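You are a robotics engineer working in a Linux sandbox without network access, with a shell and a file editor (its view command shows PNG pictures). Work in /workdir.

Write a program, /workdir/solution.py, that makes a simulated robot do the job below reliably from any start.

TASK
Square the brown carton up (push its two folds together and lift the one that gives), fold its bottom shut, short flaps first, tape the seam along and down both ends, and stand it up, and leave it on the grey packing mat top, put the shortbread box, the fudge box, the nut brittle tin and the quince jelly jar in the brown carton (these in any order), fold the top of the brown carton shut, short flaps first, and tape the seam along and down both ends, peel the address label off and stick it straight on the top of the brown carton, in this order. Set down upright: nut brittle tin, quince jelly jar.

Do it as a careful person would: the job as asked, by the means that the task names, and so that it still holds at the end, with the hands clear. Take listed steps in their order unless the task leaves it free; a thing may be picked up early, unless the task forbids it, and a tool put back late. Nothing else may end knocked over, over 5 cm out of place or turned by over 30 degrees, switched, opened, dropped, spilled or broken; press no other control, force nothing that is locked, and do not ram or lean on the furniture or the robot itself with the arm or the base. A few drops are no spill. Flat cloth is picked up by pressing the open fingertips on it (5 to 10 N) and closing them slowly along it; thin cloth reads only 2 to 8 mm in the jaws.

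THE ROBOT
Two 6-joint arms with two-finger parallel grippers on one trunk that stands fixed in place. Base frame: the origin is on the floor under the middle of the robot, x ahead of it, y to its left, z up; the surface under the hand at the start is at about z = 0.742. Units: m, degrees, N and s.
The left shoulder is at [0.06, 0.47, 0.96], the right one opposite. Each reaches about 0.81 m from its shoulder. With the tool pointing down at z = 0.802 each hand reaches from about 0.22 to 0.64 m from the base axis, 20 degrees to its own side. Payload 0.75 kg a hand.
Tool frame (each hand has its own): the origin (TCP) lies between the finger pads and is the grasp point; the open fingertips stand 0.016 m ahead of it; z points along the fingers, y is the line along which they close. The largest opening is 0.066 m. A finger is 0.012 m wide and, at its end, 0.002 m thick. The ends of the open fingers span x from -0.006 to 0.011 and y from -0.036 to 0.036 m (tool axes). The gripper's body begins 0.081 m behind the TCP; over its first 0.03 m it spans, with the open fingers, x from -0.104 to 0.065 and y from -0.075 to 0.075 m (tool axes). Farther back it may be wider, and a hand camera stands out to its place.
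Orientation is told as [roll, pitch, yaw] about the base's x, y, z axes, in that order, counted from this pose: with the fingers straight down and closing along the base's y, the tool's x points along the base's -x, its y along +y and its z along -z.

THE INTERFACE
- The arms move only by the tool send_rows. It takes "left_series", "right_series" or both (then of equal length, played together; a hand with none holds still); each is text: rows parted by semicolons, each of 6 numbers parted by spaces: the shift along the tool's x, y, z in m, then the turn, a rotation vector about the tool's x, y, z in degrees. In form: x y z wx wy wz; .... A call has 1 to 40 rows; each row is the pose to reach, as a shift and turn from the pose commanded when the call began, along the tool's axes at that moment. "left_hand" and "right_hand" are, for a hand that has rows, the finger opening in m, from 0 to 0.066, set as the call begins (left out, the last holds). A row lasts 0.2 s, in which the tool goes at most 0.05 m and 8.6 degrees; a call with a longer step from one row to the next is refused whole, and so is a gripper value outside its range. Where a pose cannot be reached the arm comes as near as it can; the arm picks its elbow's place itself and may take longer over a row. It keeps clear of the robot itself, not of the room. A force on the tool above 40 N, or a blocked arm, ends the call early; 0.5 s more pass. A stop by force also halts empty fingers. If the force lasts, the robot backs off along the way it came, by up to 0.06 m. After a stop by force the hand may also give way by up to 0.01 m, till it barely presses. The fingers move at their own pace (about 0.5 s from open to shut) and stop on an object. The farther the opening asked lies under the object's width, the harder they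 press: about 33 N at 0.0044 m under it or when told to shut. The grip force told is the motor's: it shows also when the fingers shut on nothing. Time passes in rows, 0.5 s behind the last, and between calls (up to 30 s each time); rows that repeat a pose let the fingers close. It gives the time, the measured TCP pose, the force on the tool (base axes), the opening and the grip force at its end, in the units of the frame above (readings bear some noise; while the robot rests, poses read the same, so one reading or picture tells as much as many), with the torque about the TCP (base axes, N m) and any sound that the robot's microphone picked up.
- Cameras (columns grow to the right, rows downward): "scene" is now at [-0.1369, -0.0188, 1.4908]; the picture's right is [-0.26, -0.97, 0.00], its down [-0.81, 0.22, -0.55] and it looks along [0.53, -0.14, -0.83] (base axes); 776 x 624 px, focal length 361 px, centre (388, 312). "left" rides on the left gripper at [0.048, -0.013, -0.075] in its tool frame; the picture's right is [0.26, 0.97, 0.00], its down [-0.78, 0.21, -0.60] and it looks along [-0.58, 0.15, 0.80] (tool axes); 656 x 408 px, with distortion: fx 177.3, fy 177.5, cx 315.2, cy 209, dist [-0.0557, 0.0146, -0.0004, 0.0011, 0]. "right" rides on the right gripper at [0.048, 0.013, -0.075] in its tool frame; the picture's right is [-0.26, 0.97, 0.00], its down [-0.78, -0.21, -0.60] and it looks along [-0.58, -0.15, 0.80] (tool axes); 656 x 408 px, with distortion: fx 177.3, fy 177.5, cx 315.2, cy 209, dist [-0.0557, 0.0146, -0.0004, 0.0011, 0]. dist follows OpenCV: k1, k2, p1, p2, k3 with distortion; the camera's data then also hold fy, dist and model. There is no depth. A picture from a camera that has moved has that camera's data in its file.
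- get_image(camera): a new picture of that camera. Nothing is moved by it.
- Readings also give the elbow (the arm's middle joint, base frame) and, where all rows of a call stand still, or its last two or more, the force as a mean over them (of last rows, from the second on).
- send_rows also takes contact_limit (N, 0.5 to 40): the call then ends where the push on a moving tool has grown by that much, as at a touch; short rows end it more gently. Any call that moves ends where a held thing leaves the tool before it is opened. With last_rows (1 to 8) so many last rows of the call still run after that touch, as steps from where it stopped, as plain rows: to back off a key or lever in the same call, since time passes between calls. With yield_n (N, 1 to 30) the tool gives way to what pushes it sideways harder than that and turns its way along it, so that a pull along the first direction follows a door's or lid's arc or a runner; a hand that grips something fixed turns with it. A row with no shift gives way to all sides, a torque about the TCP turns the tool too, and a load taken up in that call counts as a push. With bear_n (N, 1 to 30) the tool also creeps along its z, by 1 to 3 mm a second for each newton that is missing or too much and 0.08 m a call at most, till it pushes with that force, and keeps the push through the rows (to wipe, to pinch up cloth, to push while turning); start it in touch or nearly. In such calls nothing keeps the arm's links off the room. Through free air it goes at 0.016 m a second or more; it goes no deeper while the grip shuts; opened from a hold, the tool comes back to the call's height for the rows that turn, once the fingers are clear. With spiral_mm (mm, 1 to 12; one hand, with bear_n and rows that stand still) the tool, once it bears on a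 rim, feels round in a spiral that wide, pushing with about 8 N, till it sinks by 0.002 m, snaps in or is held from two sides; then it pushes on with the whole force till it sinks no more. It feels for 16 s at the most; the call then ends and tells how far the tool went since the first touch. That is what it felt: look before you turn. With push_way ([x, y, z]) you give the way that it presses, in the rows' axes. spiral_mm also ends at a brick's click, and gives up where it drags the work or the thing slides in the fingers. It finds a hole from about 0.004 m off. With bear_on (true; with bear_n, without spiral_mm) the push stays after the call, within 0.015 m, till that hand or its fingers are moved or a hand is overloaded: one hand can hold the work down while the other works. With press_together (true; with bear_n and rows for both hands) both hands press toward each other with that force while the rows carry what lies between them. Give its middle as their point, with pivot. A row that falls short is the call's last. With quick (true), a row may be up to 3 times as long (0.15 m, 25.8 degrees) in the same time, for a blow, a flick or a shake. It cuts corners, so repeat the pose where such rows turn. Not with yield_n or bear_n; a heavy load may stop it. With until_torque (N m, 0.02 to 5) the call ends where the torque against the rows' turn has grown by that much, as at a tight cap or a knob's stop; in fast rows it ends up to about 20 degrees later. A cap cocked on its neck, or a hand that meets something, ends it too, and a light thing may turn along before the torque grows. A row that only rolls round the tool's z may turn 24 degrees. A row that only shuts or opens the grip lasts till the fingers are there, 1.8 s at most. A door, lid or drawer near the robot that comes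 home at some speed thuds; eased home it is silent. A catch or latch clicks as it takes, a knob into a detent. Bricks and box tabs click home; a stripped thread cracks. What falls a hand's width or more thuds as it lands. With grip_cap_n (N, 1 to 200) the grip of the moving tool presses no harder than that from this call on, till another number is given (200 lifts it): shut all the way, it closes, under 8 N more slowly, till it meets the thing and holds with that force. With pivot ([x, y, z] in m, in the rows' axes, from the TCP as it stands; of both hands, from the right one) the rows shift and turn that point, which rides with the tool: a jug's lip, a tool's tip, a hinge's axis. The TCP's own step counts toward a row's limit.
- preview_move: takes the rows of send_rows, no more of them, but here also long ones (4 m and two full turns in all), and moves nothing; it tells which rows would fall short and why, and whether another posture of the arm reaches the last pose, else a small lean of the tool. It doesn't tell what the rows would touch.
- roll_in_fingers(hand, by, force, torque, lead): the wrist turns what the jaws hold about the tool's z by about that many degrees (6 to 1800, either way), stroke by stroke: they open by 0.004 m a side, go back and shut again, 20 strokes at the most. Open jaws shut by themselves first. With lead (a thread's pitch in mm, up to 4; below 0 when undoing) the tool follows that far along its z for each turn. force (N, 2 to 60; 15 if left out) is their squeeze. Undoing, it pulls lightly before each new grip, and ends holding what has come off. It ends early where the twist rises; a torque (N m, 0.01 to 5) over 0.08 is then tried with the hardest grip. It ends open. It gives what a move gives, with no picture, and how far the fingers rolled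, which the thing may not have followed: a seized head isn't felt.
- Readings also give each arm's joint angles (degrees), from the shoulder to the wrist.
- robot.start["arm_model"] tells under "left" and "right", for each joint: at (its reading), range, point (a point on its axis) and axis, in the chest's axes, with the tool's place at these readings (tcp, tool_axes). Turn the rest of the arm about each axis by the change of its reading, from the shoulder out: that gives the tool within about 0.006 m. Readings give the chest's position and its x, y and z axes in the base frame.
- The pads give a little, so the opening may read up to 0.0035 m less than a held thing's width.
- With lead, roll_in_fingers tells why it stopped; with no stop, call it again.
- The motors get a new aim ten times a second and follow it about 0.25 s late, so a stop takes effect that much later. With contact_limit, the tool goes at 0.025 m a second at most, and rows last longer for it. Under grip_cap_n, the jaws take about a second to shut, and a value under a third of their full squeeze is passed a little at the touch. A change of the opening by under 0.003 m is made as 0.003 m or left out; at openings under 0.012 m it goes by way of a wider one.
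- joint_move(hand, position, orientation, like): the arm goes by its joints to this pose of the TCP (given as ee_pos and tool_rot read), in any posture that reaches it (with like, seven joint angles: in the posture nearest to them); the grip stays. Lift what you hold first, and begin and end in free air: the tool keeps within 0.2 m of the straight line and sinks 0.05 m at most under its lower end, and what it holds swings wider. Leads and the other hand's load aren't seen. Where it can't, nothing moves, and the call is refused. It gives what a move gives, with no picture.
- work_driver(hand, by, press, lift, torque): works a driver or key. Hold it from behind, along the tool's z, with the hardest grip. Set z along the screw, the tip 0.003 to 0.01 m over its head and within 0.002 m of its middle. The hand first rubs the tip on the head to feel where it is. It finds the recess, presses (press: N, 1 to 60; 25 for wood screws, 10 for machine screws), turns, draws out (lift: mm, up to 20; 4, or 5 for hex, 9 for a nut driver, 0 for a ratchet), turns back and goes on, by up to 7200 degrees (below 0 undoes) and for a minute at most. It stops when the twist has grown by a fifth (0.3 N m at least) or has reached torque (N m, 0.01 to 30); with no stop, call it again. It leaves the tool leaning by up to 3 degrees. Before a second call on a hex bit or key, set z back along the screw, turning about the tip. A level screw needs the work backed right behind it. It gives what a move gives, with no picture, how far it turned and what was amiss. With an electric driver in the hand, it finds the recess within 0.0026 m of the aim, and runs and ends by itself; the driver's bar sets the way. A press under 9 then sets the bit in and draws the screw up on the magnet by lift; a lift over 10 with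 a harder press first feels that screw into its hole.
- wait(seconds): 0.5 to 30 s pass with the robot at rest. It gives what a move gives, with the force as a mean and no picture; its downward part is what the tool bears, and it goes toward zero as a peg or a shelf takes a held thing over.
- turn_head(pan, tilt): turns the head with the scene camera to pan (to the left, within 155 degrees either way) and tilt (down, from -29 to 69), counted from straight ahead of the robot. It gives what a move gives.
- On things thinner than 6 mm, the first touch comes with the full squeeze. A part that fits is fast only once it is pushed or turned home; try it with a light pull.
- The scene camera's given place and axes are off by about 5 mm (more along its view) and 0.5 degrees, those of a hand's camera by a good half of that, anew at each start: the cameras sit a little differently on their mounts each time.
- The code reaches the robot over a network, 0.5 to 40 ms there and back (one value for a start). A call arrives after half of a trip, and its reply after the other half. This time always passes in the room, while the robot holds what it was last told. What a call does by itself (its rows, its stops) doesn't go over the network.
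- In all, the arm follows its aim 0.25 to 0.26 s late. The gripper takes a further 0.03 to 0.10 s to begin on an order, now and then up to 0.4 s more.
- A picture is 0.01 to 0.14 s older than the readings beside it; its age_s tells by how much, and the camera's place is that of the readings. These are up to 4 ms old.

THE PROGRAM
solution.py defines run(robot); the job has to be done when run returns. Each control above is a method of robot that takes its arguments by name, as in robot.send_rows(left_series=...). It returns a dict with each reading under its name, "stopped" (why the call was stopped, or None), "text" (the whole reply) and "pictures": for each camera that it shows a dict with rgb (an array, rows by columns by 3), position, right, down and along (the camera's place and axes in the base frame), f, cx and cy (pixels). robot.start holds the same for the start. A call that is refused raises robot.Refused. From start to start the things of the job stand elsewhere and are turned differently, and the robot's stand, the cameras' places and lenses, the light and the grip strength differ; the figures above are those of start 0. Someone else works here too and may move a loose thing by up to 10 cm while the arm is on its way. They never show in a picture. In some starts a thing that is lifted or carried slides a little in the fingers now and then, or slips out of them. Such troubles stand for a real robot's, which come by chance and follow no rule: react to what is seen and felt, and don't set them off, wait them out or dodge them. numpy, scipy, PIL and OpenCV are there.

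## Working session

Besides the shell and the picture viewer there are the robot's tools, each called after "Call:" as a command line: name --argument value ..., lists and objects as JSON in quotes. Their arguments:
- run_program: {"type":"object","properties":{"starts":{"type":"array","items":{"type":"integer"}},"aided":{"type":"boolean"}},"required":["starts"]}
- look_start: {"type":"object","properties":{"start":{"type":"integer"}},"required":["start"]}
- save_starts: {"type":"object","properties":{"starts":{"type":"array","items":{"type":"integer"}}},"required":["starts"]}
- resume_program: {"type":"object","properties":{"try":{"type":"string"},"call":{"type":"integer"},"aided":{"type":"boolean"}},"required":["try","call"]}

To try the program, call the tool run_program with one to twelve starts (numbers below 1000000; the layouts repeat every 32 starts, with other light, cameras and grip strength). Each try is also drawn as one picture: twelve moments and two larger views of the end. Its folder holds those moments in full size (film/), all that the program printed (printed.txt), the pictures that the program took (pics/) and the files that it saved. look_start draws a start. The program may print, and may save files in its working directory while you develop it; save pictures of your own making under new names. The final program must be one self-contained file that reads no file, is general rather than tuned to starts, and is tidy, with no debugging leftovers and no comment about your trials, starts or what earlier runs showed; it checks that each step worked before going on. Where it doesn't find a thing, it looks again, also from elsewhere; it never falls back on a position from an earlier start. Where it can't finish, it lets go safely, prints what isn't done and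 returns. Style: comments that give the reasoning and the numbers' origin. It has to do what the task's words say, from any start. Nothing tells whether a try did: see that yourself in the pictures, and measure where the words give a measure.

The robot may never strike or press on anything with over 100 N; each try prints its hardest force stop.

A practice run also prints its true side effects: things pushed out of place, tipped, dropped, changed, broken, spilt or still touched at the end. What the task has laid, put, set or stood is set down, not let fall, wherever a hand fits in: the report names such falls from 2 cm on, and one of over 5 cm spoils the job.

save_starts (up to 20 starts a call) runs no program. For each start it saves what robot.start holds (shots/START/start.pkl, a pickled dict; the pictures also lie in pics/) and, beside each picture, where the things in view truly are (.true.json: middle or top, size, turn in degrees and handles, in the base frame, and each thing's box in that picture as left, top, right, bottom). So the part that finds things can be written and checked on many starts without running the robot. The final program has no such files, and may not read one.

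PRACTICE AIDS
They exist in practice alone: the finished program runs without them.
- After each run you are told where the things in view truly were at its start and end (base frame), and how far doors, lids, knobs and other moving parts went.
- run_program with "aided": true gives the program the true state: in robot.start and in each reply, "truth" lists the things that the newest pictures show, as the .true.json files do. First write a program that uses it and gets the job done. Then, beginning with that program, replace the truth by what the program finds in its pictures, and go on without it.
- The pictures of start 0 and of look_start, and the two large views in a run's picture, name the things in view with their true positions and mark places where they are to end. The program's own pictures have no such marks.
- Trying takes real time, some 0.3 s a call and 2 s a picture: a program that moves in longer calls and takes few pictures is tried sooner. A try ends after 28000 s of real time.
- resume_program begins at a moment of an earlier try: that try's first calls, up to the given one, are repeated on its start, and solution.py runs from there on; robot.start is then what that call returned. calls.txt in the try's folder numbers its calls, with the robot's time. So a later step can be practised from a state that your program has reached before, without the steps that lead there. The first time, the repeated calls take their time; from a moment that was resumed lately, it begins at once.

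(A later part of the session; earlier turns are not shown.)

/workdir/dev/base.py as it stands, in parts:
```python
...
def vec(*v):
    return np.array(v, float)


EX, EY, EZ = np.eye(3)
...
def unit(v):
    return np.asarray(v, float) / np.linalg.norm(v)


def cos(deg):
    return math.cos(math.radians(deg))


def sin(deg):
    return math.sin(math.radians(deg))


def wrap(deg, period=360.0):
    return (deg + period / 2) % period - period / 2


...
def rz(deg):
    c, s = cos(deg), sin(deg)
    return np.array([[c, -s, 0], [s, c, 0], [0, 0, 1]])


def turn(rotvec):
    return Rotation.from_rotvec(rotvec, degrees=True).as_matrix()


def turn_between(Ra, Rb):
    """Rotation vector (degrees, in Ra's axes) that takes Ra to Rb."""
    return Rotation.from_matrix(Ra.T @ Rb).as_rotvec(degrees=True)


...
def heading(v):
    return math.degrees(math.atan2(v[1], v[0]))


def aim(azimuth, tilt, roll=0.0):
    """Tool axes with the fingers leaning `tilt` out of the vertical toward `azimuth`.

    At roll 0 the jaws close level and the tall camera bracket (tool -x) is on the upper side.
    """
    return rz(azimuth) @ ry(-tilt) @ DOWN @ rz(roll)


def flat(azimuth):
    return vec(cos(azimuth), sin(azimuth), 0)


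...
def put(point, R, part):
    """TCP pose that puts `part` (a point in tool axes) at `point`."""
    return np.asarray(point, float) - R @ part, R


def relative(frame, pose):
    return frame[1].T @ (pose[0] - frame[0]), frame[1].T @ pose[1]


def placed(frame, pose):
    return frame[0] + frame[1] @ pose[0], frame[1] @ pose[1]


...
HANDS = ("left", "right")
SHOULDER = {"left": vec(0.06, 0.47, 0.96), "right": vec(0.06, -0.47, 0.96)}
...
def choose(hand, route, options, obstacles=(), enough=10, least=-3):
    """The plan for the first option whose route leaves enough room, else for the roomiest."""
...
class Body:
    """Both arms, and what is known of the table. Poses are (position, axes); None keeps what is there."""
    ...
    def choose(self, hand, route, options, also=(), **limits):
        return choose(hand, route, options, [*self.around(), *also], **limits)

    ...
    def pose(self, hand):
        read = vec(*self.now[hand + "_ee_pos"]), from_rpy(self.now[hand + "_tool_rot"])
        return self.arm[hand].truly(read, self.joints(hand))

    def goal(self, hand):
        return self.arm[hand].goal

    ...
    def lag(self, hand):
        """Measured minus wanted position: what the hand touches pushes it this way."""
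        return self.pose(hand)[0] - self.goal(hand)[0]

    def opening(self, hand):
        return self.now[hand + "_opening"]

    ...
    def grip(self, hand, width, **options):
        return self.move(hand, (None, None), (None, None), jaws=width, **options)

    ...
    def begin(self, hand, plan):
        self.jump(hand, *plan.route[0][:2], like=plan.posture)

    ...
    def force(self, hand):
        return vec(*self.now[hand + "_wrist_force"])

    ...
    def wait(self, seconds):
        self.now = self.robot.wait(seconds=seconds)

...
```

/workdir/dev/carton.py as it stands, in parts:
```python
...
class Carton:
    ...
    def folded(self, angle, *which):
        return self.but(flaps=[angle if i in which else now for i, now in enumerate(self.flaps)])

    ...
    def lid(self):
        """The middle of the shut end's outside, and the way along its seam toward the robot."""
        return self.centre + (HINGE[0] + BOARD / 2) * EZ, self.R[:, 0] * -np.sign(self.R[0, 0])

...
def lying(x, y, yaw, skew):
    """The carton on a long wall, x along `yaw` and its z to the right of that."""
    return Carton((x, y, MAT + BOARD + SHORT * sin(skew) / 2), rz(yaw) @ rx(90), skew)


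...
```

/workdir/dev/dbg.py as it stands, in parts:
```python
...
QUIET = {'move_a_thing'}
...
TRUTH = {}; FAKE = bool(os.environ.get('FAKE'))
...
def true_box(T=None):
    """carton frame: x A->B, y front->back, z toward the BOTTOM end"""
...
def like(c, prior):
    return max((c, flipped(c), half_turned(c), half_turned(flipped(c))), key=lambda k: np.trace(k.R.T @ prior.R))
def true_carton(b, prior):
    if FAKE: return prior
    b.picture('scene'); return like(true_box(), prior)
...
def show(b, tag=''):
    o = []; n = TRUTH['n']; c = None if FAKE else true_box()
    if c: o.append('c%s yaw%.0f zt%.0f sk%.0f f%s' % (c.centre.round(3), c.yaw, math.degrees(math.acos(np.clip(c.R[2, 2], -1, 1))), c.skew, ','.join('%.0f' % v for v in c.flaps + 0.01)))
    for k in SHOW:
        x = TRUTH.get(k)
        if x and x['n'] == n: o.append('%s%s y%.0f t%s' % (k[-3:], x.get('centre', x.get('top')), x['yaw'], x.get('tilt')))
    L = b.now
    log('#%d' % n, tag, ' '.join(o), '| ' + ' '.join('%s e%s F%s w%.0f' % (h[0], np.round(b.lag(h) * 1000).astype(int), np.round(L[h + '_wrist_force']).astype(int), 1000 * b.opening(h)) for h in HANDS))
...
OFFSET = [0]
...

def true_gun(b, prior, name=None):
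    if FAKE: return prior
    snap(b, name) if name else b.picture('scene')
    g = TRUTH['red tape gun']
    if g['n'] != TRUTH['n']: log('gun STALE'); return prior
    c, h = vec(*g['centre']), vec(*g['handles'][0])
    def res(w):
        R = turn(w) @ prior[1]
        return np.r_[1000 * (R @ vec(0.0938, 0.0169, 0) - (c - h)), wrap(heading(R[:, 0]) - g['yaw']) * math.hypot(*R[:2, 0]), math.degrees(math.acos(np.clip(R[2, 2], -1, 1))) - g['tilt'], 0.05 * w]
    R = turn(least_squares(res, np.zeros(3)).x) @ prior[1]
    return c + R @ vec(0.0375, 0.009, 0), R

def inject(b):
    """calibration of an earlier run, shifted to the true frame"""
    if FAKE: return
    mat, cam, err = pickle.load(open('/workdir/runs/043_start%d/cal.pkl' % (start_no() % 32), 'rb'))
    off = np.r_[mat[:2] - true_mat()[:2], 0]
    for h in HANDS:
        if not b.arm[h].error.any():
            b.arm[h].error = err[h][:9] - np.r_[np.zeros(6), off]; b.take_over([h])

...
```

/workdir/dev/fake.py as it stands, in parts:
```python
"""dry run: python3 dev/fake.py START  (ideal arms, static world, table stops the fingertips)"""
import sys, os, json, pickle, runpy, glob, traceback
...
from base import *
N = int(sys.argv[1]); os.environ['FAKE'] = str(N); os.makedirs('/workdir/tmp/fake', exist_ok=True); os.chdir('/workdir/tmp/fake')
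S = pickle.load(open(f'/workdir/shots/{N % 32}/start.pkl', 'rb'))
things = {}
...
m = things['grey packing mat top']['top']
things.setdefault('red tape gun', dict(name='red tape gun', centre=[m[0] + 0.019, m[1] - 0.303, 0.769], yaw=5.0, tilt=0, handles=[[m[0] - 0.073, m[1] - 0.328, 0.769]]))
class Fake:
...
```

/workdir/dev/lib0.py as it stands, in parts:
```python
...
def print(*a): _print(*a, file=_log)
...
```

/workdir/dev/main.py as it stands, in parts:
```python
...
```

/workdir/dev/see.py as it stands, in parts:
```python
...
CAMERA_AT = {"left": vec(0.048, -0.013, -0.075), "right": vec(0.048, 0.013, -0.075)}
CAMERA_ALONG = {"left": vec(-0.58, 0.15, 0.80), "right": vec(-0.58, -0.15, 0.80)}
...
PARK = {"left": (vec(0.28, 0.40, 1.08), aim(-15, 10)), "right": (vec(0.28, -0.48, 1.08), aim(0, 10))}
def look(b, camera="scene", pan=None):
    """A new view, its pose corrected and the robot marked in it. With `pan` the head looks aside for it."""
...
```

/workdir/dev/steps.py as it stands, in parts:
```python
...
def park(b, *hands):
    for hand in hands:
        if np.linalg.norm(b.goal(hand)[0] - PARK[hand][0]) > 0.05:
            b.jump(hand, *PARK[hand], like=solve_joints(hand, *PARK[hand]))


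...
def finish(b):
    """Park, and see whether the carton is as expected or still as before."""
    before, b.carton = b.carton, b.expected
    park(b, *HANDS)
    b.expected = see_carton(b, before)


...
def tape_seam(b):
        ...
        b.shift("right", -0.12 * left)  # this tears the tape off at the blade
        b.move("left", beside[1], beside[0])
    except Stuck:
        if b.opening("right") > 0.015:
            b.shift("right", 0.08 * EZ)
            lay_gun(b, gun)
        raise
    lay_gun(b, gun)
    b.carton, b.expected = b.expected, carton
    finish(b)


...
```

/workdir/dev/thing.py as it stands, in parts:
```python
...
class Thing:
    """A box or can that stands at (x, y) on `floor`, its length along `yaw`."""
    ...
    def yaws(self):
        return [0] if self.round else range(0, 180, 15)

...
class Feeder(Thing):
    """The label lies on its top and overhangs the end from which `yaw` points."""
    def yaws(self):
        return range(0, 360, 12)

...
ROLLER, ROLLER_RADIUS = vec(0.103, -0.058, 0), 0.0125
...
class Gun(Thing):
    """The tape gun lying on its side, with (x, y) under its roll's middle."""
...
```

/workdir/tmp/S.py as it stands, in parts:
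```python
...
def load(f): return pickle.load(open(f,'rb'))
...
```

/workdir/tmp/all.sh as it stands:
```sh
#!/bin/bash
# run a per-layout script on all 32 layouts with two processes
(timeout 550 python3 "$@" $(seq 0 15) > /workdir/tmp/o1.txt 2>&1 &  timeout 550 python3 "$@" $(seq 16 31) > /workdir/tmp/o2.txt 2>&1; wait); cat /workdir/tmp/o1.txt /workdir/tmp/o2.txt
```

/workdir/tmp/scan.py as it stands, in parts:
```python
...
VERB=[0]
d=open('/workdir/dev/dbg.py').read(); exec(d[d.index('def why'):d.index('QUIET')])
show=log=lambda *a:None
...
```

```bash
        i = carton.side_of(flaps, hand)
        first = carton.flaps[i]

        def spread_a_flap(tilt, turned, roll):
            R = aim(heading(carton.flap(i)[0] - SHOULDER[hand]) + turned, tilt, roll)

            def at(angle, gap=0.0):
                hinge, way, normal = carton.flap(i, angle)
                lever = np.interp(-angle, (0, 45, 90), (0.064, 0.05, 0.044))
                torque = 0 if gap else (0.007, 0.005)[i % 2] * (first - angle)  # N m a degree, as felt
                return pushing(put(hinge + way * lever - normal * (0.005 + gap), R, fingertip()), normal * torque / lever)
            return ([raised(at(first, 0.02), 0.06), at(first, 0.02)] + [at(angle) for angle in np.linspace(first, -98, 7)]
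                    + [at(angle, 0.005) for angle in (-70, -45)] + [raised(at(-45, 0.005), 0.1)])
        others = [other_hand(*[pose[:2] for pose in plans["left"].route[1:3]])] if plans else []
        plans[hand] = b.choose(hand, spread_a_flap, product((15, 25, 35), (0, 40, -40), (0, 180, 90, -90)), [carton.folded(-98, *flaps), *others])
    return plans


def spread(b, flaps):
    route = take_positions(b, plan_spreading(b, flaps), b.carton.folded(-54, *flaps))
    b.move_both(route[1:2], {hand: 0.0 for hand in HANDS})
    b.settle(*HANDS)
    b.move_both(route[2:-3], step=0.008); show(b, 'out')
    b.wait(1)
    b.move_both(route[-3:], step=0.015)
    finish(b)
E
cat > dev/pack.py <<'E'


# ---------------------------------------------------------------- packing

def finger_room(pose, opening, obstacles):
    """Room (m) around the fingers, wedges that widen by 17 degrees outward and by 13 and 24 to their sides."""
    points = np.array([(x, side * (opening / 2 + 0.003 + 0.3 * back), 0.016 - back) for back in np.arange(0, 0.08, 0.015)
                       for x in (-0.006 - 0.23 * back, 0.002, 0.011 + 0.44 * back) for side in (1, -1)])
    return min(solid(pose[0] + points @ pose[1].T).min() for solid in obstacles)


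def transfer(thing, over, target, pick, drop, tilt, roll, lean):
    """The hand's route, with the thing's foot as high as `over` on the way; up there the fingers may lean more."""
    start, end = thing.grasp(pick, tilt, roll), target.grasp(drop, tilt, roll)
    up = [(raised(pose, over - at.foot[2])[0], aim(azimuth, tilt + lean, roll)) for pose, at, azimuth in ((start, thing, pick), (end, target, drop))]
    return [up[0], raised(start, 0.05), start, raised(start, 0.05), *up, raised(end, 0.07), end, raised(end, 0.07), up[1]]


# The height to clear, and the fingers' tilts to try.
INTO_CARTON, ON_TABLE = (0.91, (8, 0, 16, 24)), (0.825, (8, 20, 32, 45))


def plan_move(b, hand, thing, targets, over, tilts):
    """A plan that takes a thing to one of these places; None if there is none."""
    obstacles = [b.carton, *b.around(thing.name), *contents(b)]

    def fits(pose, opening):
        return (overreach(hand, *pose) < 0 and finger_room(pose, opening, obstacles) > 0.003
                and rate_route(hand, [pose], obstacles, least=3)[1] is not None)

    def options():
        for tilt, roll in product(tilts, (0, 180)):
            picks = [a for a in thing.azimuths(hand) if fits(thing.grasp(a, tilt, roll), 0.066)]
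            for target in targets if picks else ():
                drops = [a for a in target.azimuths(hand) if fits(target.grasp(a, tilt, roll), thing.size[1] + 0.006)]
                yield from product([thing], [over], [target], picks[:2], drops[:2], [tilt], [roll], (0, 18))

    try:
        return choose(hand, transfer, options(), obstacles, 8, 1)
    except NoWay:
        return None


def move_thing(b, hand, plan):
    thing, over, target, pick, *posture = plan.option
    log('move', hand, thing.name, thing.foot, target.foot, pick, posture)
    b.begin(hand, plan)
    b.move(hand, raised(plan.route[1], 0.02), jaws=0.066)
    found = recheck(b, hand, thing)
    route = transfer(found, over, target, pick + found.yaw - thing.yaw, *posture)
    b.move(hand, raised(route[2], 0.035))
    b.settle(hand); show(b, 'above', thing)
    b.move(hand, route[2], step=0.015)
    b.grip(hand, 0.0); show(b, 'grip', thing)
    if abs(b.opening(hand) - thing.size[1] + 0.002) > 0.006 and not FAKE:
        raise Stuck("the %s hand missed the %s" % (hand, thing.name))
    b.holding = True
    del b.things[thing.name]
    b.move(hand, *route[3:7], step=0.025)
    b.settle(hand); show(b, 'over', thing)
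    b.move(hand, raised(route[7], 0.02), step=0.015)
    b.move(hand, raised(route[7], -0.004), step=0.004, contact_limit=10); show(b, 'down', thing)
    b.holding = False
    b.grip(hand, thing.size[1] + 0.007)
    b.move(hand, *route[8:], step=0.02); show(b, 'free', thing)
    return target


def slot(carton, name, count):
    """The place in the carton for the first or second box or can.

    The cans stand on the bare floor between the short flaps; the boxes lie across on those flaps, which slope by 11 degrees.
    """
    yaw = wrap(carton.yaw, 180)
    x, y, floor, lean = (((0, -0.026, BOARD, 0), (0, 0.038, BOARD, 0)) if blank(name).round
                         else ((0.066, 0, 2 * BOARD, -11), (-0.066, 0, 2 * BOARD, 11)))[count]
    return Thing(name, *(carton.centre + rz(yaw) @ vec(x, y, 0))[:2], yaw + 90, MAT + floor, lean)


def contents(b):
    return [slot(b.carton, name, count) for name, count in b.packed.items()]


def free_slots(b, name):
    taken = [count for other, count in b.packed.items() if blank(other).round == blank(name).round]
    return {slot(b.carton, name, count): count for count in (0, 1) if count not in taken}


def free_spots(b, thing, keep_clear):
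    """Places on the table for a thing, clear of all else and of the edges (0.19 before and 0.45 left of the mat's middle)."""
    spots = [thing.at(x, y, heading(vec(x, y, 0) - SHOULDER["right"]) + turned)
             for x in b.mat[0] + np.arange(-0.14, 0.2, 0.025) for y in b.mat[1] + np.arange(0, 0.41, 0.025)
             for turned in ((0,) if thing.round else (15, 45, -15))]
    solids = [b.carton, *keep_clear, *b.around(thing.name)]
    return [spot for spot in spots if spot.rim()[:, 0].min() > b.mat[0] - 0.185 and spot.rim()[:, 1].max() < b.mat[1] + 0.44
            and all(solid(spot.rim() + z * EZ).min() > 0.025 for solid in solids for z in (0.01, 0.11, 0.15))]


def set_down(b, thing, spots):
    """Bring a thing to the first of these spots that a hand can get it to; False if there is none."""
    for spot, hand in ((spot, hand) for spot in spots for hand in HANDS):
        if plan := plan_move(b, hand, thing, [spot], *ON_TABLE):
            b.things[thing.name] = move_thing(b, hand, plan)
            park(b, hand)
            see_things(b, thing.name)
            return True
    return False


def move_aside(b, thing, place):
    """Take a thing farther from where the carton is to go."""
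    gap = max(0.06, gap_to(thing, [place]) + 0.03)
    spots = [spot for spot in free_spots(b, thing, [place]) if gap_to(spot, [place]) > gap]
    return set_down(b, thing, sorted(spots, key=lambda spot: np.linalg.norm(spot.foot - thing.foot))[:30])


def pack_one(b):
    """One thing goes into the carton, or to a spot from which the right hand can take it there."""
    loose = [whereabouts(b, name) for name in GOODS if name not in b.packed]
    # The boxes go in first: the taller cans would leave the fingers no room beside them.
    due = [thing for thing in loose if not thing.round] or loose
    for thing, hand in product(due, ("right", "left")):
        slots = free_slots(b, thing.name)
        if plan := plan_move(b, hand, thing, slots, *INTO_CARTON):
            b.packed[thing.name] = slots[move_thing(b, hand, plan)]
            b.expected = b.carton
            return finish(b)
    crowding = [thing for thing in loose if thing not in due and min(box(thing.rim()).min() for box in due) < 0.03]
    for thing in due + crowding:
        spots = sorted(free_spots(b, thing, []), key=lambda spot: np.linalg.norm(spot.foot[:2] - (0.2, 0)))[:40]
        if set_down(b, thing, (spot for spot in spots if plan_move(b, "right", spot, free_slots(b, thing.name), *INTO_CARTON))):
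            return None
    raise NoWay("no hand can bring the %s to the carton" % due[0].name)


# ---------------------------------------------------------------- the label

BITE = 0.012  # how far the fingertips reach over the label's end


def peeling(feeder, tilt, side):
    """The left hand pinches the overhanging end and lifts it at 45 degrees."""
    along = flat(feeder.yaw)
    bar = feeder.label() - (LABEL[0] / 2 - OVERHANG) * along

    def at(peeled, angle):
        free = OVERHANG - BITE + peeled
        return put(bar + (peeled - free * cos(angle)) * along + free * sin(angle) * EZ, edgewise(feeder.yaw, min(tilt, 90 - angle), side), fingertip())
    start = at(0, 0)
    return ([raised(backed(start, 0.05), 0.06), backed(start, 0.04), start, at(0, 20)]
            + [at(peeled, min(45, 25 + 1000 * peeled)) for peeled in np.arange(0.01, 0.111, 0.02)] + [raised(at(0.11, 45), 0.06)])


def label_spot(carton):
    """On the lid's left half, lengthwise."""
    top, seam = carton.lid()
    return top + 0.03 * np.cross(seam, EZ), seam


def plan_labelling(b):
    """The label is lowered free end first, and the right hand dabs it on before the left lets go."""
    middle, seam = label_spot(b.carton)
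    free = LABEL[0] - BITE
    peel = b.choose("left", peeling, product([whereabouts(b, "label feeder")], (78, 73), (1, -1)), [b.carton], enough=8)

    def lay_the_label(tilt):
        def at(angle):
            point = middle + (free * cos(angle) - LABEL[0] / 2) * seam + (free * sin(angle) + 0.003) * EZ
            return put(point, edgewise(heading(-seam), tilt + 0.3 * angle, peel.option[2]), fingertip())
        return [raised(at(28), 0.05)] + [at(angle) for angle in (28, 22, 15, 8, 0)] + [backed(at(0), 0.04), raised(backed(at(0), 0.06), 0.08)]

    def dab_the_label(turned, tilt, roll):
        R = aim(heading(-seam) + 90 - turned, tilt, roll)
        return [put(middle + s * seam + z * EZ, R, fingertip()) for s in (-0.045, 0.045) for z in (0.1, 0)]

    return {"peel": peel, "lay": b.choose("left", lay_the_label, product((62, 68)), [b.carton], enough=8),
            "dab": b.choose("right", dab_the_label, product((0, 15, -15), (25, 40), (0, 180)), [b.carton], enough=8)}


def peel_label(b, plan):
    feeder, *posture = plan.option
    b.begin("left", plan)
    b.grip("left", 0.066)
    route = peeling(recheck(b, "left", feeder), *posture)
    b.move("left", route[1], jaws=0.03)
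    b.settle("left")
    b.move("left", route[2], step=0.01)
    b.settle("left"); show(b, 'astride', 'address label')
    b.grip("left", 0.0)
    b.move("left", *route[3:], step=0.005, swing=3); show(b, 'peeled', 'address label'); snap(b, 'peeled', 'left', 'scene')


def stick_label(b, plans):
    middle, seam = label_spot(b.carton)
    route, R = plans["lay"].route, plans["dab"].route[0][1]

    def dab(*spots):
        for s in spots:
            pose = put(middle + s * seam, R, fingertip())
            b.move("right", raised(pose, 0.012), jaws=0.04)
            b.move("right", pose, pushing(pose, -8 * EZ), step=0.005)
            b.move("right", raised(pose, 0.012))

    take_positions(b, {"left": plans["lay"], "right": plans["dab"]}, b.carton)
    b.settle("left"); show(b, 'over', 'address label')
    b.move("left", *route[1:6], step=0.005); show(b, 'laid', 'address label')
    dab(-0.04, -0.02)
    b.grip("left", 0.008)
    b.move("left", route[6], step=0.006)
    b.move("left", route[7])
    dab(0, 0.022, 0.045)
    b.shift("right", 0.1 * EZ)
    finish(b); show(b, 'stuck', 'address label')
E
cat > dev/main.py <<'E'


# ---------------------------------------------------------------- the job
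# Each stage starts from what was last seen, so it can simply be run again after a mishap.
# The places and turns that are tried first are those where both wrists have the most room.

def survey(b):
    if b.mat is None:
        calibrate(b)
    b.carton = lying(*b.mat[:2], -90, 2)
    b.expected = see_carton(b, *[b.carton.moved(*b.mat[:2], yaw) for yaw in (-115, -65)])
    see_things(b, *SIZES)
    for name in SIZES:
        whereabouts(b, name)
    b.gun_home = b.things["tape gun"]


def on_its_flaps(b):
    return places(b, on_end(0, 0, -105, 50), 0.45, -0.14, (-105, -115, -95))


def open_up(b):
    def plan_standing_up(trial):
        return plan_carry(supposing(trial, opened(trial.carton)), on_its_flaps(b)[0], [2], ["right"])

    for _ in range(4):
        if b.carton.skew > 30:
            return
        place = best_place(b, [b.carton] + places(b, b.carton, 0.5, -0.13, (-98, -90, -108)), plan_opening, plan_standing_up)
        if place.is_near(b.carton, 0.015, 5):
            open_flat(b)
        else:
            drag_flat(b, place)
    if b.carton.skew < 30:
        raise Stuck("the carton stays flat")


def stand_on_flaps(b):
    if not b.carton.upright:
        place = best_place(b, [place.but(skew=b.carton.skew) for place in on_its_flaps(b)], plan_squaring, lambda trial: plan_carry(b, trial.carton, [2]))
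        carry(b, place, plan_carry(b, place, [2]))
    if not b.carton.upright:
        raise Stuck("the carton does not stand")


def square_up(b):
    if b.carton.skew < 80:
        slide(b, best_place(b, [b.carton] + places(b, b.carton, 0.45, -0.14, (-110, -120, -100)), plan_squaring))
        push_folds(b)
    if b.carton.skew < 80:
        raise Stuck("the carton is not square")


def short_flaps(b):
    if b.carton.flaps[[1, 3]].min() < 50:
        slide(b, best_place(b, [b.carton] + places(b, b.carton, 0.46, -0.1, (-90, -100, -80)), plan_short_folds))
        fold_short_flaps(b)
    if b.carton.flaps[[1, 3]].min() < 50:
        raise Stuck("a short flap still stands open")


def long_flaps_and_tape(b):
    ready_gun(b)
    if b.carton.flaps[[0, 2]].min() < 75:
        yaws = (-30, -38, -22) if b.packed else (-20, -28, -12)
        slide(b, best_place(b, [b.carton] + places(b, b.carton, 0.45, -0.11, yaws), plan_long_folds, lambda trial: plan_taping(supposing(trial, trial.carton.folded(90, 0, 1, 2, 3)))), (0, 2))
        fold_long_flaps(b)
    else:
        hold_shut(b, plan_hold(b))
    tape_seam(b); snap(b, 'taped', 'scene'); peer(b)
    if b.carton.flaps[[0, 2]].min() < 75:
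        raise Stuck("the tape does not hold the flaps")


def turn_over(b):
    if b.carton.upright and b.carton.flaps[0] > 45:
        steer(b, best_place(b, [b.carton] + places(b, b.carton, 0.45, -0.11, (-12, -5, -20)), plan_tumble, lambda trial: plan_steering(b, trial.carton)))
        tumble(b)
    if not b.carton.upright:
        if b.carton.flaps[0] > 45:
            b.carton = b.expected = b.carton.from_other_end()
        flaps = [i for i in range(4) if b.carton.wall(i)[2][2] > -0.5]
        standing = b.carton.but(R=turn(90 * np.cross(b.carton.R[:, 2], EZ)) @ b.carton.R).grounded()
        place = best_place(b, places(b, standing, 0.45, -0.13, (-20, -30, -10)), lambda trial: plan_carry(b, trial.carton, flaps),
                           lambda trial: plan_spreading(trial, (1, 3)))
        carry(b, place, plan_carry(b, place, flaps))
    if not b.carton.upright or b.carton.flaps[0] > 45:
        raise Stuck("the carton does not stand on its bottom")


def spread_flaps(b):
    for flaps in ((1, 3), (0, 2)):
        if b.carton.flaps[list(flaps)].max() > -30:
            slide(b, best_place(b, [b.carton] + places(b, b.carton, 0.45, -0.13, (-20, -30, -10)), lambda trial: plan_spreading(trial, flaps)))
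            spread(b, flaps)


def pack(b):
    if not b.packed:
        slide(b, b.carton.moved(b.mat[0] - 0.01, np.clip(-0.25, b.mat[1] - 0.095, b.mat[1] + 0.095), -15))
    see_things(b, *[name for name in GOODS if name not in b.packed])
    for _ in range(4 * len(GOODS)):
        if len(b.packed) == len(GOODS):
            snap(b, 'packed', 'scene')
            return
        pack_one(b)
    raise Stuck("the goods do not get into the carton")


def on_mat(b, carton):
    return (np.abs((np.array([carton.corner(i) for i in range(4)]) - (*b.mat[:2], 0)) @ rz(b.mat[2]))[:, :2] < MAT_HALF - BOARD).all()


def label(b):
    options = [b.carton] + places(b, b.carton, b.mat[0], -0.13, (-25, -15, -35))
    steer(b, best_place(b, [place for place in options if on_mat(b, place)], plan_labelling, lambda trial: plan_steering(b, trial.carton)))
    plans = plan_labelling(b)
    peel_label(b, plans["peel"])
    stick_label(b, plans); snap(b, 'labelled', 'scene')


def tidy_up(b):
    see_things(b, "tape gun")
    gun = whereabouts(b, "tape gun")
    if np.linalg.norm(gun.foot - b.gun_home.foot) > 0.015 or abs(wrap(gun.yaw - b.gun_home.yaw)) > 10:
        shift_gun(b, b.gun_home)
    park(b, *HANDS)


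STAGES = (("find everything", survey), ("open the carton", open_up), ("stand it bottom up", stand_on_flaps), ("square it", square_up),
          ("fold the bottom's short flaps", short_flaps), ("shut and tape the bottom", long_flaps_and_tape),
          ("stand it on its bottom", turn_over), ("open its top", spread_flaps), ("pack the goods", pack),
          ("fold the top's short flaps", short_flaps), ("shut and tape the top", long_flaps_and_tape),
          ("stick the label on", label), ("put the tape gun back", tidy_up))


def recover(b):
    withdraw(b)
    if b.carton:
        b.expected = see_carton(b, b.expected or b.carton)
        see_things(b, *[name for name in SIZES if name not in b.packed])


def work_at(b, what, stage):
    """Up to four goes at a stage, each after a fresh look at everything; whether one of them worked."""
    for go in range(4):
        try:
            if go:
                recover(b)
            stage(b)
            return True
        except (Stuck, b.robot.Refused) as trouble:
            print("Could not %s: %s." % (what, trouble)); log('STUCK', b.robot.n, what, str(trouble)[:150]); snap(b, 'stuck', 'scene')
    return False


def run(robot):
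    b = Body(robot)
    for done, (what, stage) in enumerate(STAGES):
        if not work_at(b, what, stage):
            print("Not done: %s." % ", ".join(what for what, _ in STAGES[done:]))
            try:
                withdraw(b)
            except (Stuck, robot.Refused) as trouble:
                print("The arms stay where they are: %s." % trouble)
            return
    print("The carton is packed, taped and labelled.")
E
sed -i 's/        self.packed = \[\]  # the names of the goods in the carton/        self.packed = {}  # the goods in the carton, and the slot of each/' dev/base.py
```

```text
(no output)
```

```bash
cd /workdir && python3 - <<'E'
s=open('dev/steps.py').read()
s=s.replace("    b.carton, b.expected = b.expected, carton\n    finish(b)","    b.carton, b.expected = carton.folded(45, 0, 2), carton\n    finish(b)")
open('dev/steps.py','w').write(s)
d=open('old/dbg.py').read()
why=d[d.index('def why'):d.index('QUIET')]
box=d[d.index("SIDES = "):d.index("def true_carton")]
gun=d[d.index("def true_gun"):d.index("def inject")]
new='''

import time, pickle, os, glob, json, traceback
np.set_printoptions(precision=4, suppress=True, linewidth=200)
_log = open('log.txt', 'w', buffering=1)
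def log(*a): print(*[(np.round(x, 4) if isinstance(x, (np.ndarray, float)) else x) for x in a], file=_log)
'''+why+'''QUIET = {'transfer'}; TRUTH = {'n': 0}; FAKE = bool(os.environ.get('FAKE')); PLANNING = [0]; OFFSET = [0]; SPY = []; T0 = time.time()
def call_no(): return OFFSET[0] + SPY[0].n
def ints(v): return '[' + ' '.join('%.0f' % (x + 1e-3) for x in np.ravel(v)) + ']'
def brief(c): return 'c%s yaw%.0f zt%.0f sk%.0f f%s' % (ints(1000 * c.centre), c.yaw, math.degrees(math.acos(np.clip(c.R[2, 2], -1, 1))), c.skew, ints(c.flaps))
def off(b): return np.r_[b.mat[:2] - true_mat()[:2], 0]
def keep(kind, b, view, *data):
    os.makedirs('views', exist_ok=True)
    pickle.dump(dict(kind=kind, png=cv2.imencode('.png', np.uint8(view.rgb[:, :, ::-1]))[1], free=np.packbits(view.free > 0), pose=view.pose, focal=view.focal, middle=view.middle,
                     mat=b.mat, off=off(b), data=freeze(data), truth={k: v for k, v in TRUTH.items() if k == 'n' or v['n'] == TRUTH['n']}, carton=freeze(b.carton)),
                open('views/%04d_%s.pkl' % (call_no(), kind), 'wb'))
def true_thing(k):
    x = TRUTH.get({'tape gun': 'red tape gun'}.get(k, k))
    if k == 'label feeder': x = TRUTH.get('address label'); return x and Feeder(k, *(vec(*x['centre']) + .026 * flat(x['yaw'] + 90))[:2], x['yaw'] + 90)
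    if k == 'tape gun': return x and Gun(k, *(vec(*x['centre']) + rz(x['yaw']) @ vec(.0375, .009, 0))[:2], x['yaw'])
    return x and Thing(k, *x['centre'][:2], x['yaw'])
def terr(b, t):
    x = true_thing(t.name); return 'err%s' % ints(np.r_[1000 * (t.foot - x.foot - off(b))[:2], 0 if len(t.yaws()) == 1 else wrap(t.yaw - x.yaw, 180)]) if x else ''
def note(*a):
    k = a[0]
    if k == 'choose':
        if a[2] not in QUIET and not PLANNING[0]: log(a[1][0], a[2], 'room %.0f' % a[3][0], a[3][1] and [x for x in a[3][1] if not isinstance(x, Thing)], None if a[3][2] is None else ints(a[3][2]), why(a[1], a[4](*a[3][1]), a[5], a[3][2]) if a[3][2] is not None and a[3][0] < 3 else '')
    elif k == 'calibration': log('mat', a[2], 'scene', a[3], 'kept', len(a[5]), 'of', len(a[1][3]), *['\\n%s %s' % (h, a[4][h].round(3)) for h in HANDS])
    elif k == 'glide': print(a[1][2], end=' ', file=_log)
    elif k == 'jump':
        if a[2] > 1 or a[4] < 0.01: log('jump', a[1], a[2], '%.3f %.3f' % a[3:])
    elif k in ('shot', 'adjust'): pass
    elif k == 'place': log('PLACE', 'room %.0f' % a[4][0], a[4][1] and 'nr %d %s' % (a[3].index(a[4][1]), brief(a[4][1])))
    elif k == 'carton':
        b, view, guesses, c, shown = a[1:]; t = true_box() if len(TRUTH) > 1 else None; e = ''
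        if t: t = like(t, c); e = 'err%s f%s' % (ints(np.r_[1000 * (c.centre - t.centre - off(b)), turn_between(t.R, c.R) @ t.R[2], c.skew - t.skew]), ints((c.flaps - t.flaps)[:4]))
        log('#%d SEE' % call_no(), brief(c), 'shown %.2f' % shown, e); keep(k, b, view, guesses, c, shown, t)
    elif k in ('thing', 'recheck'):
        b, view, t, score = a[1:]; log('#%d' % call_no(), k, t.name, ints(np.r_[1000 * t.foot[:2], t.yaw]), 'score %.2f' % score, terr(b, t)); keep(k + '_' + t.name[:3], b, view, t, score)
    elif k == 'hold':
        b, view, hold, match = a[1:]; HOLD[:] = hold, match, true_hold(b, hold); keep(k, b, view, *HOLD)
    elif k == 'station':
        b, c, hold, st = a[1:]; top, seam = c.lid(); o = []
        for h in HOLD[0], HOLD[2]:
            if h:
                g = placed(b.pose('right'), relative(h, (np.zeros(3), np.eye(3)))); r = g[0] + g[1] @ ROLLER - top
                o += [ints([1000 * r @ seam, 1000 * r @ np.cross(seam, EZ), 1000 * r[2], math.degrees(math.atan2(-g[1][2, 0], -g[1][:, 0] @ seam)), math.degrees(g[1][2, 2])])]
        log('#%d st' % call_no(), ints(vec(*st) * (1000, 1000, 1, 1, 1)), *o, 'm%.2f' % HOLD[1], 'F' + ints(b.force('right')), ' '.join(HEARD)); HEARD.clear()
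    else: log(*a)
HOLD = [None, 0, None]; HEARD = []
def true_hold(b, hold):
    g = TRUTH.get('red tape gun')
    if not g or g['n'] != TRUTH['n']: return None
    prior = placed(b.pose('right'), relative(hold, (np.zeros(3), np.eye(3)))); c, h = vec(*g['centre']) + off(b), vec(*g['handles'][0]) + off(b)
    def res(w):
        R = turn(w) @ prior[1]
        return np.r_[1000 * (R @ vec(0.0938, 0.0169, 0) - (c - h)), wrap(heading(R[:, 0]) - g['yaw']) * math.hypot(*R[:2, 0]), math.degrees(math.acos(np.clip(R[2, 2], -1, 1))) - g['tilt'], 0.05 * w]
    R = turn(least_squares(res, np.zeros(3)).x) @ prior[1]
    return relative((c + R @ vec(0.0375, 0.009, 0), R), b.pose('right'))
class Spy:
    def __init__(s, r): s.r = r; s.start = r.start; s.Refused = r.Refused; s.n = 0; s.note(r.start); SPY.append(s)
    def note(s, rep):
        t = rep.get('truth') or []
        if isinstance(t, dict): t = t['things']
        for x in t: TRUTH[x['name']] = dict(x, n=s.n)
        TRUTH['n'] = s.n
    def __getattr__(s, name):
        def f(**k):
            rep = getattr(s.r, name)(**k); s.n += 1; s.note(rep)
            if rep.get('stopped'): log('STOP', call_no(), rep['stopped'][:110])
            for l in rep['text'].split('\\n'):
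                if l.startswith('heard: ') and ('rip' in l or 'snap' in l): HEARD.append(l[7:])
                elif l and l != 'taken' and 'joints allow' not in l and 'stops so far' not in l and not l.startswith(('stopped in', 'time_s', 'left_', 'right_', 'chest', 'head pan')): log('TEXT', call_no(), l[:160])
            return rep
        return f
def snap(b, name, *cams):
    for cam in () if FAKE or b.mat is None else cams: keep(name + '_' + cam, b, look(b, cam))
    if HEARD: log('heard', *HEARD); HEARD.clear()
'''+box+'''def show(b, tag='', thing=None):
    if FAKE: return
    o = []; c = true_box() if len(TRUTH) > 1 else None
    if c and not thing: o.append(brief(like(c, b.carton)))
    x = TRUTH.get(getattr(thing, 'name', thing))
    if x and x['n'] == TRUTH['n']: o.append('%s y%.0f t%s' % (ints(1000 * vec(*x['centre'])), x['yaw'], x.get('tilt')))
    log('#%d' % call_no(), tag, *o, '|', *['%s e%s F%s w%.0f' % (h[0], ints(b.lag(h) * 1000), ints(b.force(h)), 1000 * b.opening(h)) for h in HANDS if np.linalg.norm(b.goal(h)[0] - PARK[h][0]) > 0.02])
def start_no():
    return int(os.environ.get('FAKE') or os.getcwd().split('start')[-1].split('_')[0])
_static = {}
def static():
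    if not _static: _static.update({t['name']: t for f in sorted(glob.glob('/workdir/shots/%d/pics/*.true.json' % (start_no() % 32))) for t in json.load(open(f))['things']})
    return _static
def true_mat(): return vec(*static()['grey packing mat top']['top'])
def freeze(v):
    if isinstance(v, (Carton, Thing, Arm)): return ('@', type(v).__name__, dict(vars(v)))
    if isinstance(v, dict): return {k: freeze(x) for k, x in v.items()}
    if isinstance(v, (list, tuple)): return type(v)(freeze(x) for x in v)
    return v
def thaw(v):
    if isinstance(v, tuple) and len(v) == 3 and isinstance(v[0], str) and v[0] == '@': o = object.__new__(globals()[v[1]]); vars(o).update(v[2]); return o
    if isinstance(v, dict): return {k: thaw(x) for k, x in v.items()}
    if isinstance(v, (list, tuple)): return type(v)(thaw(x) for x in v)
    return v
def peer(b):
    """dev: look at the far wall with a hand"""
    if FAKE: return
    top, t = b.carton.lid(); point = top - 0.114 * t - 0.03 * EZ
    for hand in ('right', 'left'):
        def look_at_it(side, rise, far, az, tilt, roll):
            R = aim(heading(point - SHOULDER[hand]) + az, tilt, roll)
            return [put(point + far * (flat(heading(-t) + side) * cos(rise) + EZ * sin(rise)), R, CAMERA_AT[hand])]
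        def sees(o):
            p, R = look_at_it(*o)[0]; d = unit(R.T @ (point - p) - CAMERA_AT[hand]); return d @ CAMERA_ALONG[hand] > cos(35) and d[0] < -0.6 and p[2] > 0.86
        try: plan = b.choose(hand, look_at_it, filter(sees, product((0, 25, -25, 50, -50), (45, 55), (0.19, 0.23), (0, 45, -45, 90, -90), (10, 30, 50), range(-150, 180, 30))), [b.carton], enough=8, least=3)
        except Stuck: continue
        b.begin(hand, plan); b.grip(hand, 0.066); snap(b, 'far', hand); park(b, hand); return
'''
open('dev/dbg.py','w').write(new)
open('dev/dbgrun.py','w').write('''

_best_place = best_place
def best_place(b, options, *planners):
    def quiet(planner):
        def f(trial):
            PLANNING[0] += 1
            try: return planner(trial)
            finally: PLANNING[0] -= 1
        return f
    t = time.time(); r = _best_place(b, options, *[quiet(p) for p in planners])
    if time.time() - t > 10: log('slow planning %.0f' % (time.time() - t))
    return r
if FAKE:
    def calibrate(b): b.mat = vec(*true_mat()[:2], 0); park(b, *HANDS)
    def see_carton(b, *others):
        if not b.gun_home:
            i = static()['brown carton inside']; b.carton = lying(*(vec(*i['top']) + rz(i['yaw']) @ vec(0.075, 0.045, 0))[:2], i['yaw'], 2); log(brief(b.carton))
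        return b.carton
    def see_things(b, *names):
        for k in names:
            if k not in b.things: b.things[k] = true_thing(k)
    def recheck(b, hand, thing): return thing
    def see_hold(b, hold): return hold
def mark(b, k):
    b.wait(0.5); log('=== MARK', k, STAGES[k][0] if k < len(STAGES) else 'end', 'call', call_no(), 't %.0f' % b.now['time_s'], 'real %.0f' % (time.time() - T0))
    pickle.dump(dict(t=b.now['time_s'], p=b.now['left_ee_pos'] + b.now['right_ee_pos'], n=call_no(), k=k, last=freeze(LAST[0]), body=freeze({n: v for n, v in vars(b).items() if n not in ('robot', 'now')})), open('mark_%d.pkl' % k, 'wb'))
def run(robot):
    b = Body(Spy(robot)); first = 0
    if b.now['time_s'] > 0.5 or os.environ.get('MARK'):
        def cost(f):
            m = pickle.load(open(f, 'rb'))
            return abs(m['t'] - b.now['time_s']) / 3 + 200 * np.abs(vec(*m['p']) - vec(*b.now['left_ee_pos'], *b.now['right_ee_pos'])).max() if 'body' in m else 1e9
        f = os.environ.get('MARK') or min(sorted(glob.glob('/workdir/runs/*_start%d/mark_*.pkl' % start_no()))[::-1], key=cost); m = pickle.load(open(f, 'rb'))
        vars(b).update(thaw(m['body'])); OFFSET[0] = m['n']; LAST[0] = thaw(m['last']); first = m['k']; log('resumed', f, cost(f))
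        if FAKE:
            for h in HANDS: robot.cmd[h] = b.arm[h].command; robot.q[h] = b.arm[h].q
            b.wait(1)
    for k in range(first, min(UNTIL, len(STAGES))):
        try:
            if not work_at(b, *STAGES[k]): log('GAVE UP'); return
        except Exception: log('CRASH', traceback.format_exc()); raise
        mark(b, k + 1)
''')
open('mk','w').write('''#!/bin/bash
# ./mk [last stage] [extra dev files]: dev build
cd /workdir/dev; u=${1:-99}; shift; (cat base.py carton.py see.py find.py thing.py dbg.py steps.py pack.py main.py; echo "UNTIL = $u"; cat dbgrun.py; for x in "$@"; do cat $x.py; done) > ../solution.py; python3 -m py_compile ../solution.py
''')
s=open('dev/fake.py').read()
s=s.replace("os.makedirs('/workdir/tmp/fake', exist_ok=True); os.chdir('/workdir/tmp/fake')","os.makedirs('/workdir/tmp/fake/%d' % N, exist_ok=True); os.chdir('/workdir/tmp/fake/%d' % N)")
s=s.replace("centre=[m[0] + 0.019, m[1] - 0.303, 0.769], yaw=5.0","centre=[m[0] + 0.019, m[1] - 0.31, 0.769], yaw=5.0")
open('dev/fake.py','w').write(s)
E
mkdir -p old/exp && mv dev/e[0-9]*.py dev/job[1-5].py dev/kin.py dev/lib0.py old/exp/; rm -rf tmp/fake; ./mk && time python3 dev/fake.py 4; cut -c1-170 tmp/fake/4/log.txt | grep -v " st \[" | head -150
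```

```text
FAST JOINT 141 left [ 51.  17.  92.   8.  20. -10.] [ 48.  21.  88.  29.  22. -35.]
fake 4 ok: calls 444 time 773
c[460 -160 748] yaw-90 zt90 sk2 f[0 0 0 0 0 0 0 0]
=== MARK 1 open the carton call 3 t 4 real 0
PLACE room 6 nr 0 c[460 -160 748] yaw-90 zt90 sk2 f[0 0 0 0 0 0 0 0]
r lift_the_fold room 20 [50] [0 3 133 -106 -34 -20] 
l pin_the_ledge room 6 [-30, 35] [73 41 73 -34 44 -26] 
5.5 -0.1 0.0 0.0 0.0 0.0 0.0 0.0 -0.0 mat 0.743 ledge 0.0
=== MARK 2 stand it bottom up call 35 t 50 real 0
PLACE room 10 nr 0 c[450 -140 867] yaw-105 zt0 sk50 f[0 0 0 0 0 0 0 0]
r carry_the_carton room 10 [2, 15, 1, 20] [77 9 141 -105 59 64] 
=== MARK 3 square it call 44 t 65 real 0
PLACE room 17 nr 0 c[450 -140 867] yaw-105 zt0 sk50 f[0 0 0 0 0 0 0 0]
l push_a_fold room 20 [70] [35 16 97 -94 -42 77] 
r push_a_fold room 17 [60] [-3 18 88 58 93 -110] 
=== MARK 4 fold the bottom's short flaps call 53 t 91 real 1
PLACE room 7 nr 1 c[460 -100 867] yaw-90 zt0 sk88 f[0 0 0 0 0 0 0 0]
r carry_the_carton room 27 [1, 0, 1, 0] [36 9 77 0 94 72] 
l fold_a_short_flap room 7 [40, 0, 180] [29 23 74 54 64 100] 
r fold_a_short_flap room 7 [40, 0, 180] [4 8 96 57 77 82] 
=== MARK 5 shut and tape the bottom call 71 t 123 real 1
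PLACE room 8 nr 1 c[450 -110 867] yaw-20 zt0 sk88 f[0 75 0 75 0 0 0 0]
r carry_the_carton room 15 [0, 0, 1, 0] [49 31 43 0 107 139] 
l fold_a_long_flap room 22 [20, 55, 180] [34 32 58 50 63 111] 
r fold_a_long_flap room 26 [0, 55, 180] [15 -10 117 58 52 96] 
l hold_both_flaps room 13 [35, 50, 0] [61 27 72 -8 31 11] 
r hold_both_short_flaps room 8 [10, 180] [39 23 62 5 87 149] 
jump right 2 0.030 0.036
r tape_the_seam room 17 [36] [11 45 51 -66 -59 87] 
=== MARK 6 stand it on its bottom call 164 t 281 real 2
PLACE room 9 nr 1 c[450 -110 867] yaw-12 zt0 sk88 f[90 90 90 90 0 0 0 0]
l steer_the_carton room 13 [40, -10] [50 14 86 23 45 -36] 
r steer_the_carton room 14 [50, -10] [9 35 58 50 93 -96] 
l roll_the_carton room 9 [12, 65, 180] [34 34 87 -76 -60 -9] 
r roll_the_carton room 18 [12, 45, 0] [14 4 133 111 61 -6] 
PLACE room 12 nr 0 c[450 -130 794] yaw160 zt0 sk92 f[0 0 0 0 90 90 90 90]
r carry_the_carton room 18 [3, 15, 1, 0] [85 20 115 -95 84 43] 
jump right 2 0.019 0.022
=== MARK 7 open its top call 192 t 335 real 2
PLACE room 12 nr 0 c[450 -130 794] yaw160 zt0 sk92 f[0 0 0 0 90 90 90 90]
l spread_a_flap room 15 [25, 0, 0] [61 47 35 1 73 -2] 
r spread_a_flap room 12 [15, 0, 0] [33 32 59 -1 73 2] 
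PLACE room 16 nr 0 c[450 -130 794] yaw160 zt0 sk92 f[0 -54 0 -54 90 90 90 90]
l spread_a_flap room 16 [35, 0, 0] [54 48 36 -1 61 2] 
r spread_a_flap room 16 [15, 40, 180] [33 15 86 11 68 134] 
=== MARK 8 pack the goods call 210 t 372 real 3
r carry_the_carton room 16 [1, 0, 1, 0] [85 27 90 128 -84 29] 
move right fudge box [0.31  0.113 0.74 ] [ 0.3862 -0.2329  0.749 ] 94.0 [75.0, 24, 180, 0]
move left quince jelly jar [0.486 0.243 0.74 ] [ 0.32 -0.01  0.74] -28.0515 [-61.557071375636646, 8, 0, 0]
move left shortbread box [0.419 0.221 0.74 ] [0.32  0.115 0.74 ] -85.0 [-98.9624889745782, 8, 0, 0]
move right shortbread box [0.32  0.115 0.74 ] [ 0.5138 -0.2671  0.749 ] 81.0375 [75.0, 24, 180, 18]
move right quince jelly jar [ 0.32 -0.01  0.74] [ 0.4433 -0.2751  0.745 ] 60.5241 [-63.04752182615007, 8, 0, 0]
move left nut brittle tin [0.491 0.116 0.74 ] [ 0.32 -0.01  0.74] -39.3978 [-61.557071375636646, 8, 0, 0]
move right nut brittle tin [ 0.32 -0.01  0.74] [ 0.4598 -0.2133  0.745 ] 60.5241 [62.70158238471061, 8, 0, 0]
=== MARK 9 fold the top's short flaps call 296 t 516 real 6
PLACE room 19 nr 1 c[460 -100 794] yaw90 zt0 sk92 f[-54 -54 -54 -54 90 90 90 90]
r carry_the_carton room 7 [2, 0, 1, 20] [-25 17 126 -108 -83 127] 
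jump right 2 0.012 0.017
l fold_a_short_flap room 19 [30, 0, 180] [22 28 103 91 60 53] 
r fold_a_short_flap room 24 [30, 0, 0] [-6 26 105 71 84 -132] 
=== MARK 10 shut and tape the top call 315 t 555 real 7
PLACE room 9 nr 1 c[450 -110 794] yaw150 zt0 sk92 f[-54 75 -54 75 90 90 90 90]
r carry_the_carton room 15 [2, 0, 1, 20] [86 23 116 98 -75 47] 
l fold_a_long_flap room 19 [40, 55, 180] [28 35 89 95 48 60] 
r fold_a_long_flap room 19 [0, 55, 180] [9 -1 151 115 55 29] 
l hold_both_flaps room 17 [35, 42, 0] [57 33 72 10 33 -15] 
r hold_both_short_flaps room 9 [18, 180] [39 17 86 7 60 156] 
jump right 2 0.030 0.042
r tape_the_seam room 16 [36] [9 39 78 -52 -62 63] 
=== MARK 11 stick the label on call 399 t 705 real 7
PLACE room 5 nr 0 c[450 -110 794] yaw150 zt0 sk92 f[90 90 90 90 90 90 90 90]
l peeling room 5 [78, -1] [56 34 112 -112 61 57] 
l lay_the_label room 25 [62] [66 35 85 -100 34 25] 
r dab_the_label room 27 [0, 25, 0] [36 28 71 12 58 -29] 
=== MARK 12 put the tape gun back call 434 t 761 real 7
=== MARK 13 end call 444 t 773 real 7
real	0m7.995s
user	0m8.018s
sys	0m0.084s
```

```bash
cd /workdir && cat tmp/all.sh; cat > fk <<'E'
#!/bin/bash
cd /workdir; (if [ $# = 0 ]; then seq 0 31; else echo "$@" | tr ' ' '\n'; fi) | xargs -P 2 -I{} sh -c 'OMP_NUM_THREADS=1 python3 dev/fake.py {} > tmp/fake/{}.txt 2>&1'
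for n in ${@:-$(seq 0 31)}; do echo "$n: $(grep -v 'FAST JOINT' tmp/fake/$n.txt | uniq | tr '\n' ' ' | cut -c1-420) | mv $(grep -c '^move' tmp/fake/$n/log.txt) carry $(grep -c carry_the tmp/fake/$n/log.txt) drag $(grep -c drag_the tmp/fake/$n/log.txt) low: $(grep -E '^. .* room (-[0-9]+|0|1|2) ' tmp/fake/$n/log.txt | awk '{printf "%s:%s ", $2, $4}') $(grep slow tmp/fake/$n/log.txt | tr '\n' ' ')"; done
E
chmod +x fk; time ./fk
```

```text
#!/bin/bash
# run a per-layout script on all 32 layouts with two processes
(timeout 550 python3 "$@" $(seq 0 15) > /workdir/tmp/o1.txt 2>&1 &  timeout 550 python3 "$@" $(seq 16 31) > /workdir/tmp/o2.txt 2>&1; wait); cat /workdir/tmp/o1.txt /workdir/tmp/o2.txt
0: fake 0 ok: calls 456 time 800  | mv 7 carry 7 drag 1 low:  
1: Could not shut and tape the bottom: the right hand cannot reach [ 0.615 -0.561  1.046] [ -9.  52.  11.   0. 117. 156.]. While backing off: the right hand cannot reach [ 0.615 -0.561  1.046] [ -9.  52.  11.   0. 117. 156.] Could not shut and tape the bottom: the right hand cannot reach [ 0.615 -0.561  1.046] [ -9.  52.  11.   0. 117. 156.]. While backing off: the right hand cannot reach [ 0.615 -0.561  1.046] [ -9.  5 | mv 0 carry 3 drag 1 low: pin_the_ledge:1  
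2: Could not stick the label on: there is no place from which to go on with the carton. fake 2 ok: calls 417 time 737  | mv 8 carry 7 drag 1 low:  
3: fake 3 ok: calls 450 time 779  | mv 8 carry 7 drag 0 low: peeling:0  
4: fake 4 ok: calls 444 time 773  | mv 7 carry 7 drag 0 low:  
5: fake 5 ok: calls 436 time 774  | mv 6 carry 7 drag 1 low:  
6: fake 6 ok: calls 454 time 787  | mv 8 carry 7 drag 1 low: peeling:-2  
7: fake 7 ok: calls 462 time 802  | mv 8 carry 7 drag 1 low:  
8: Could not pack the goods: no hand can bring the nut brittle tin to the carton. fake 8 ok: calls 280 time 490  | mv 5 carry 5 drag 1 low: pin_the_ledge:2  
9: Could not stick the label on: there is no place from which to go on with the carton. fake 9 ok: calls 417 time 736  | mv 8 carry 7 drag 1 low:  
10: Could not open the carton: there is no place from which to go on with the carton. fake 10 ok: calls 25 time 38  | mv 2 carry 0 drag 0 low:  
11: fake 11 ok: calls 436 time 776  | mv 6 carry 7 drag 1 low: peeling:-0  
12: fake 12 ok: calls 457 time 792  | mv 8 carry 7 drag 0 low:  
13: fake 13 ok: calls 458 time 808  | mv 8 carry 7 drag 1 low:  
14: fake 14 ok: calls 467 time 817  | mv 8 carry 7 drag 1 low: peeling:1  
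15: fake 15 ok: calls 438 time 777  | mv 6 carry 8 drag 1 low:  
16: Could not stick the label on: there is no place from which to go on with the carton. fake 16 ok: calls 409 time 719  | mv 8 carry 7 drag 1 low:  
17: Could not stick the label on: there is no place from which to go on with the carton. fake 17 ok: calls 409 time 720  | mv 8 carry 7 drag 1 low:  
18: fake 18 ok: calls 452 time 794  | mv 8 carry 7 drag 1 low:  
19: fake 19 ok: calls 462 time 804  | mv 8 carry 7 drag 1 low: peeling:-2  
20: fake 20 ok: calls 449 time 788  | mv 7 carry 7 drag 1 low:  
21: fake 21 ok: calls 450 time 789  | mv 7 carry 7 drag 1 low: peeling:-2  
22: fake 22 ok: calls 462 time 803  | mv 8 carry 7 drag 1 low:  
23: fake 23 ok: calls 455 time 794  | mv 8 carry 7 drag 0 low:  
24: Could not open its top: there is no place from which to go on with the carton. fake 24 ok: calls 210 time 376  | mv 1 carry 4 drag 1 low:  
25: fake 25 ok: calls 457 time 790  | mv 8 carry 7 drag 0 low:  
26: fake 26 ok: calls 450 time 778  | mv 8 carry 7 drag 0 low: peeling:0  
27: fake 27 ok: calls 462 time 805  | mv 8 carry 7 drag 1 low: peeling:1  
28: Could not stick the label on: there is no place from which to go on with the carton. fake 28 ok: calls 405 time 710  | mv 8 carry 7 drag 0 low:  
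29: Could not open the carton: there is no place from which to go on with the carton. fake 29 ok: calls 3 time 4  | mv 0 carry 0 drag 0 low:  
30: fake 30 ok: calls 429 time 761  | mv 6 carry 7 drag 1 low:  
31: fake 31 ok: calls 463 time 805  | mv 8 carry 7 drag 1 low:  
real	2m22.998s
user	4m34.740s
sys	0m2.300s
```

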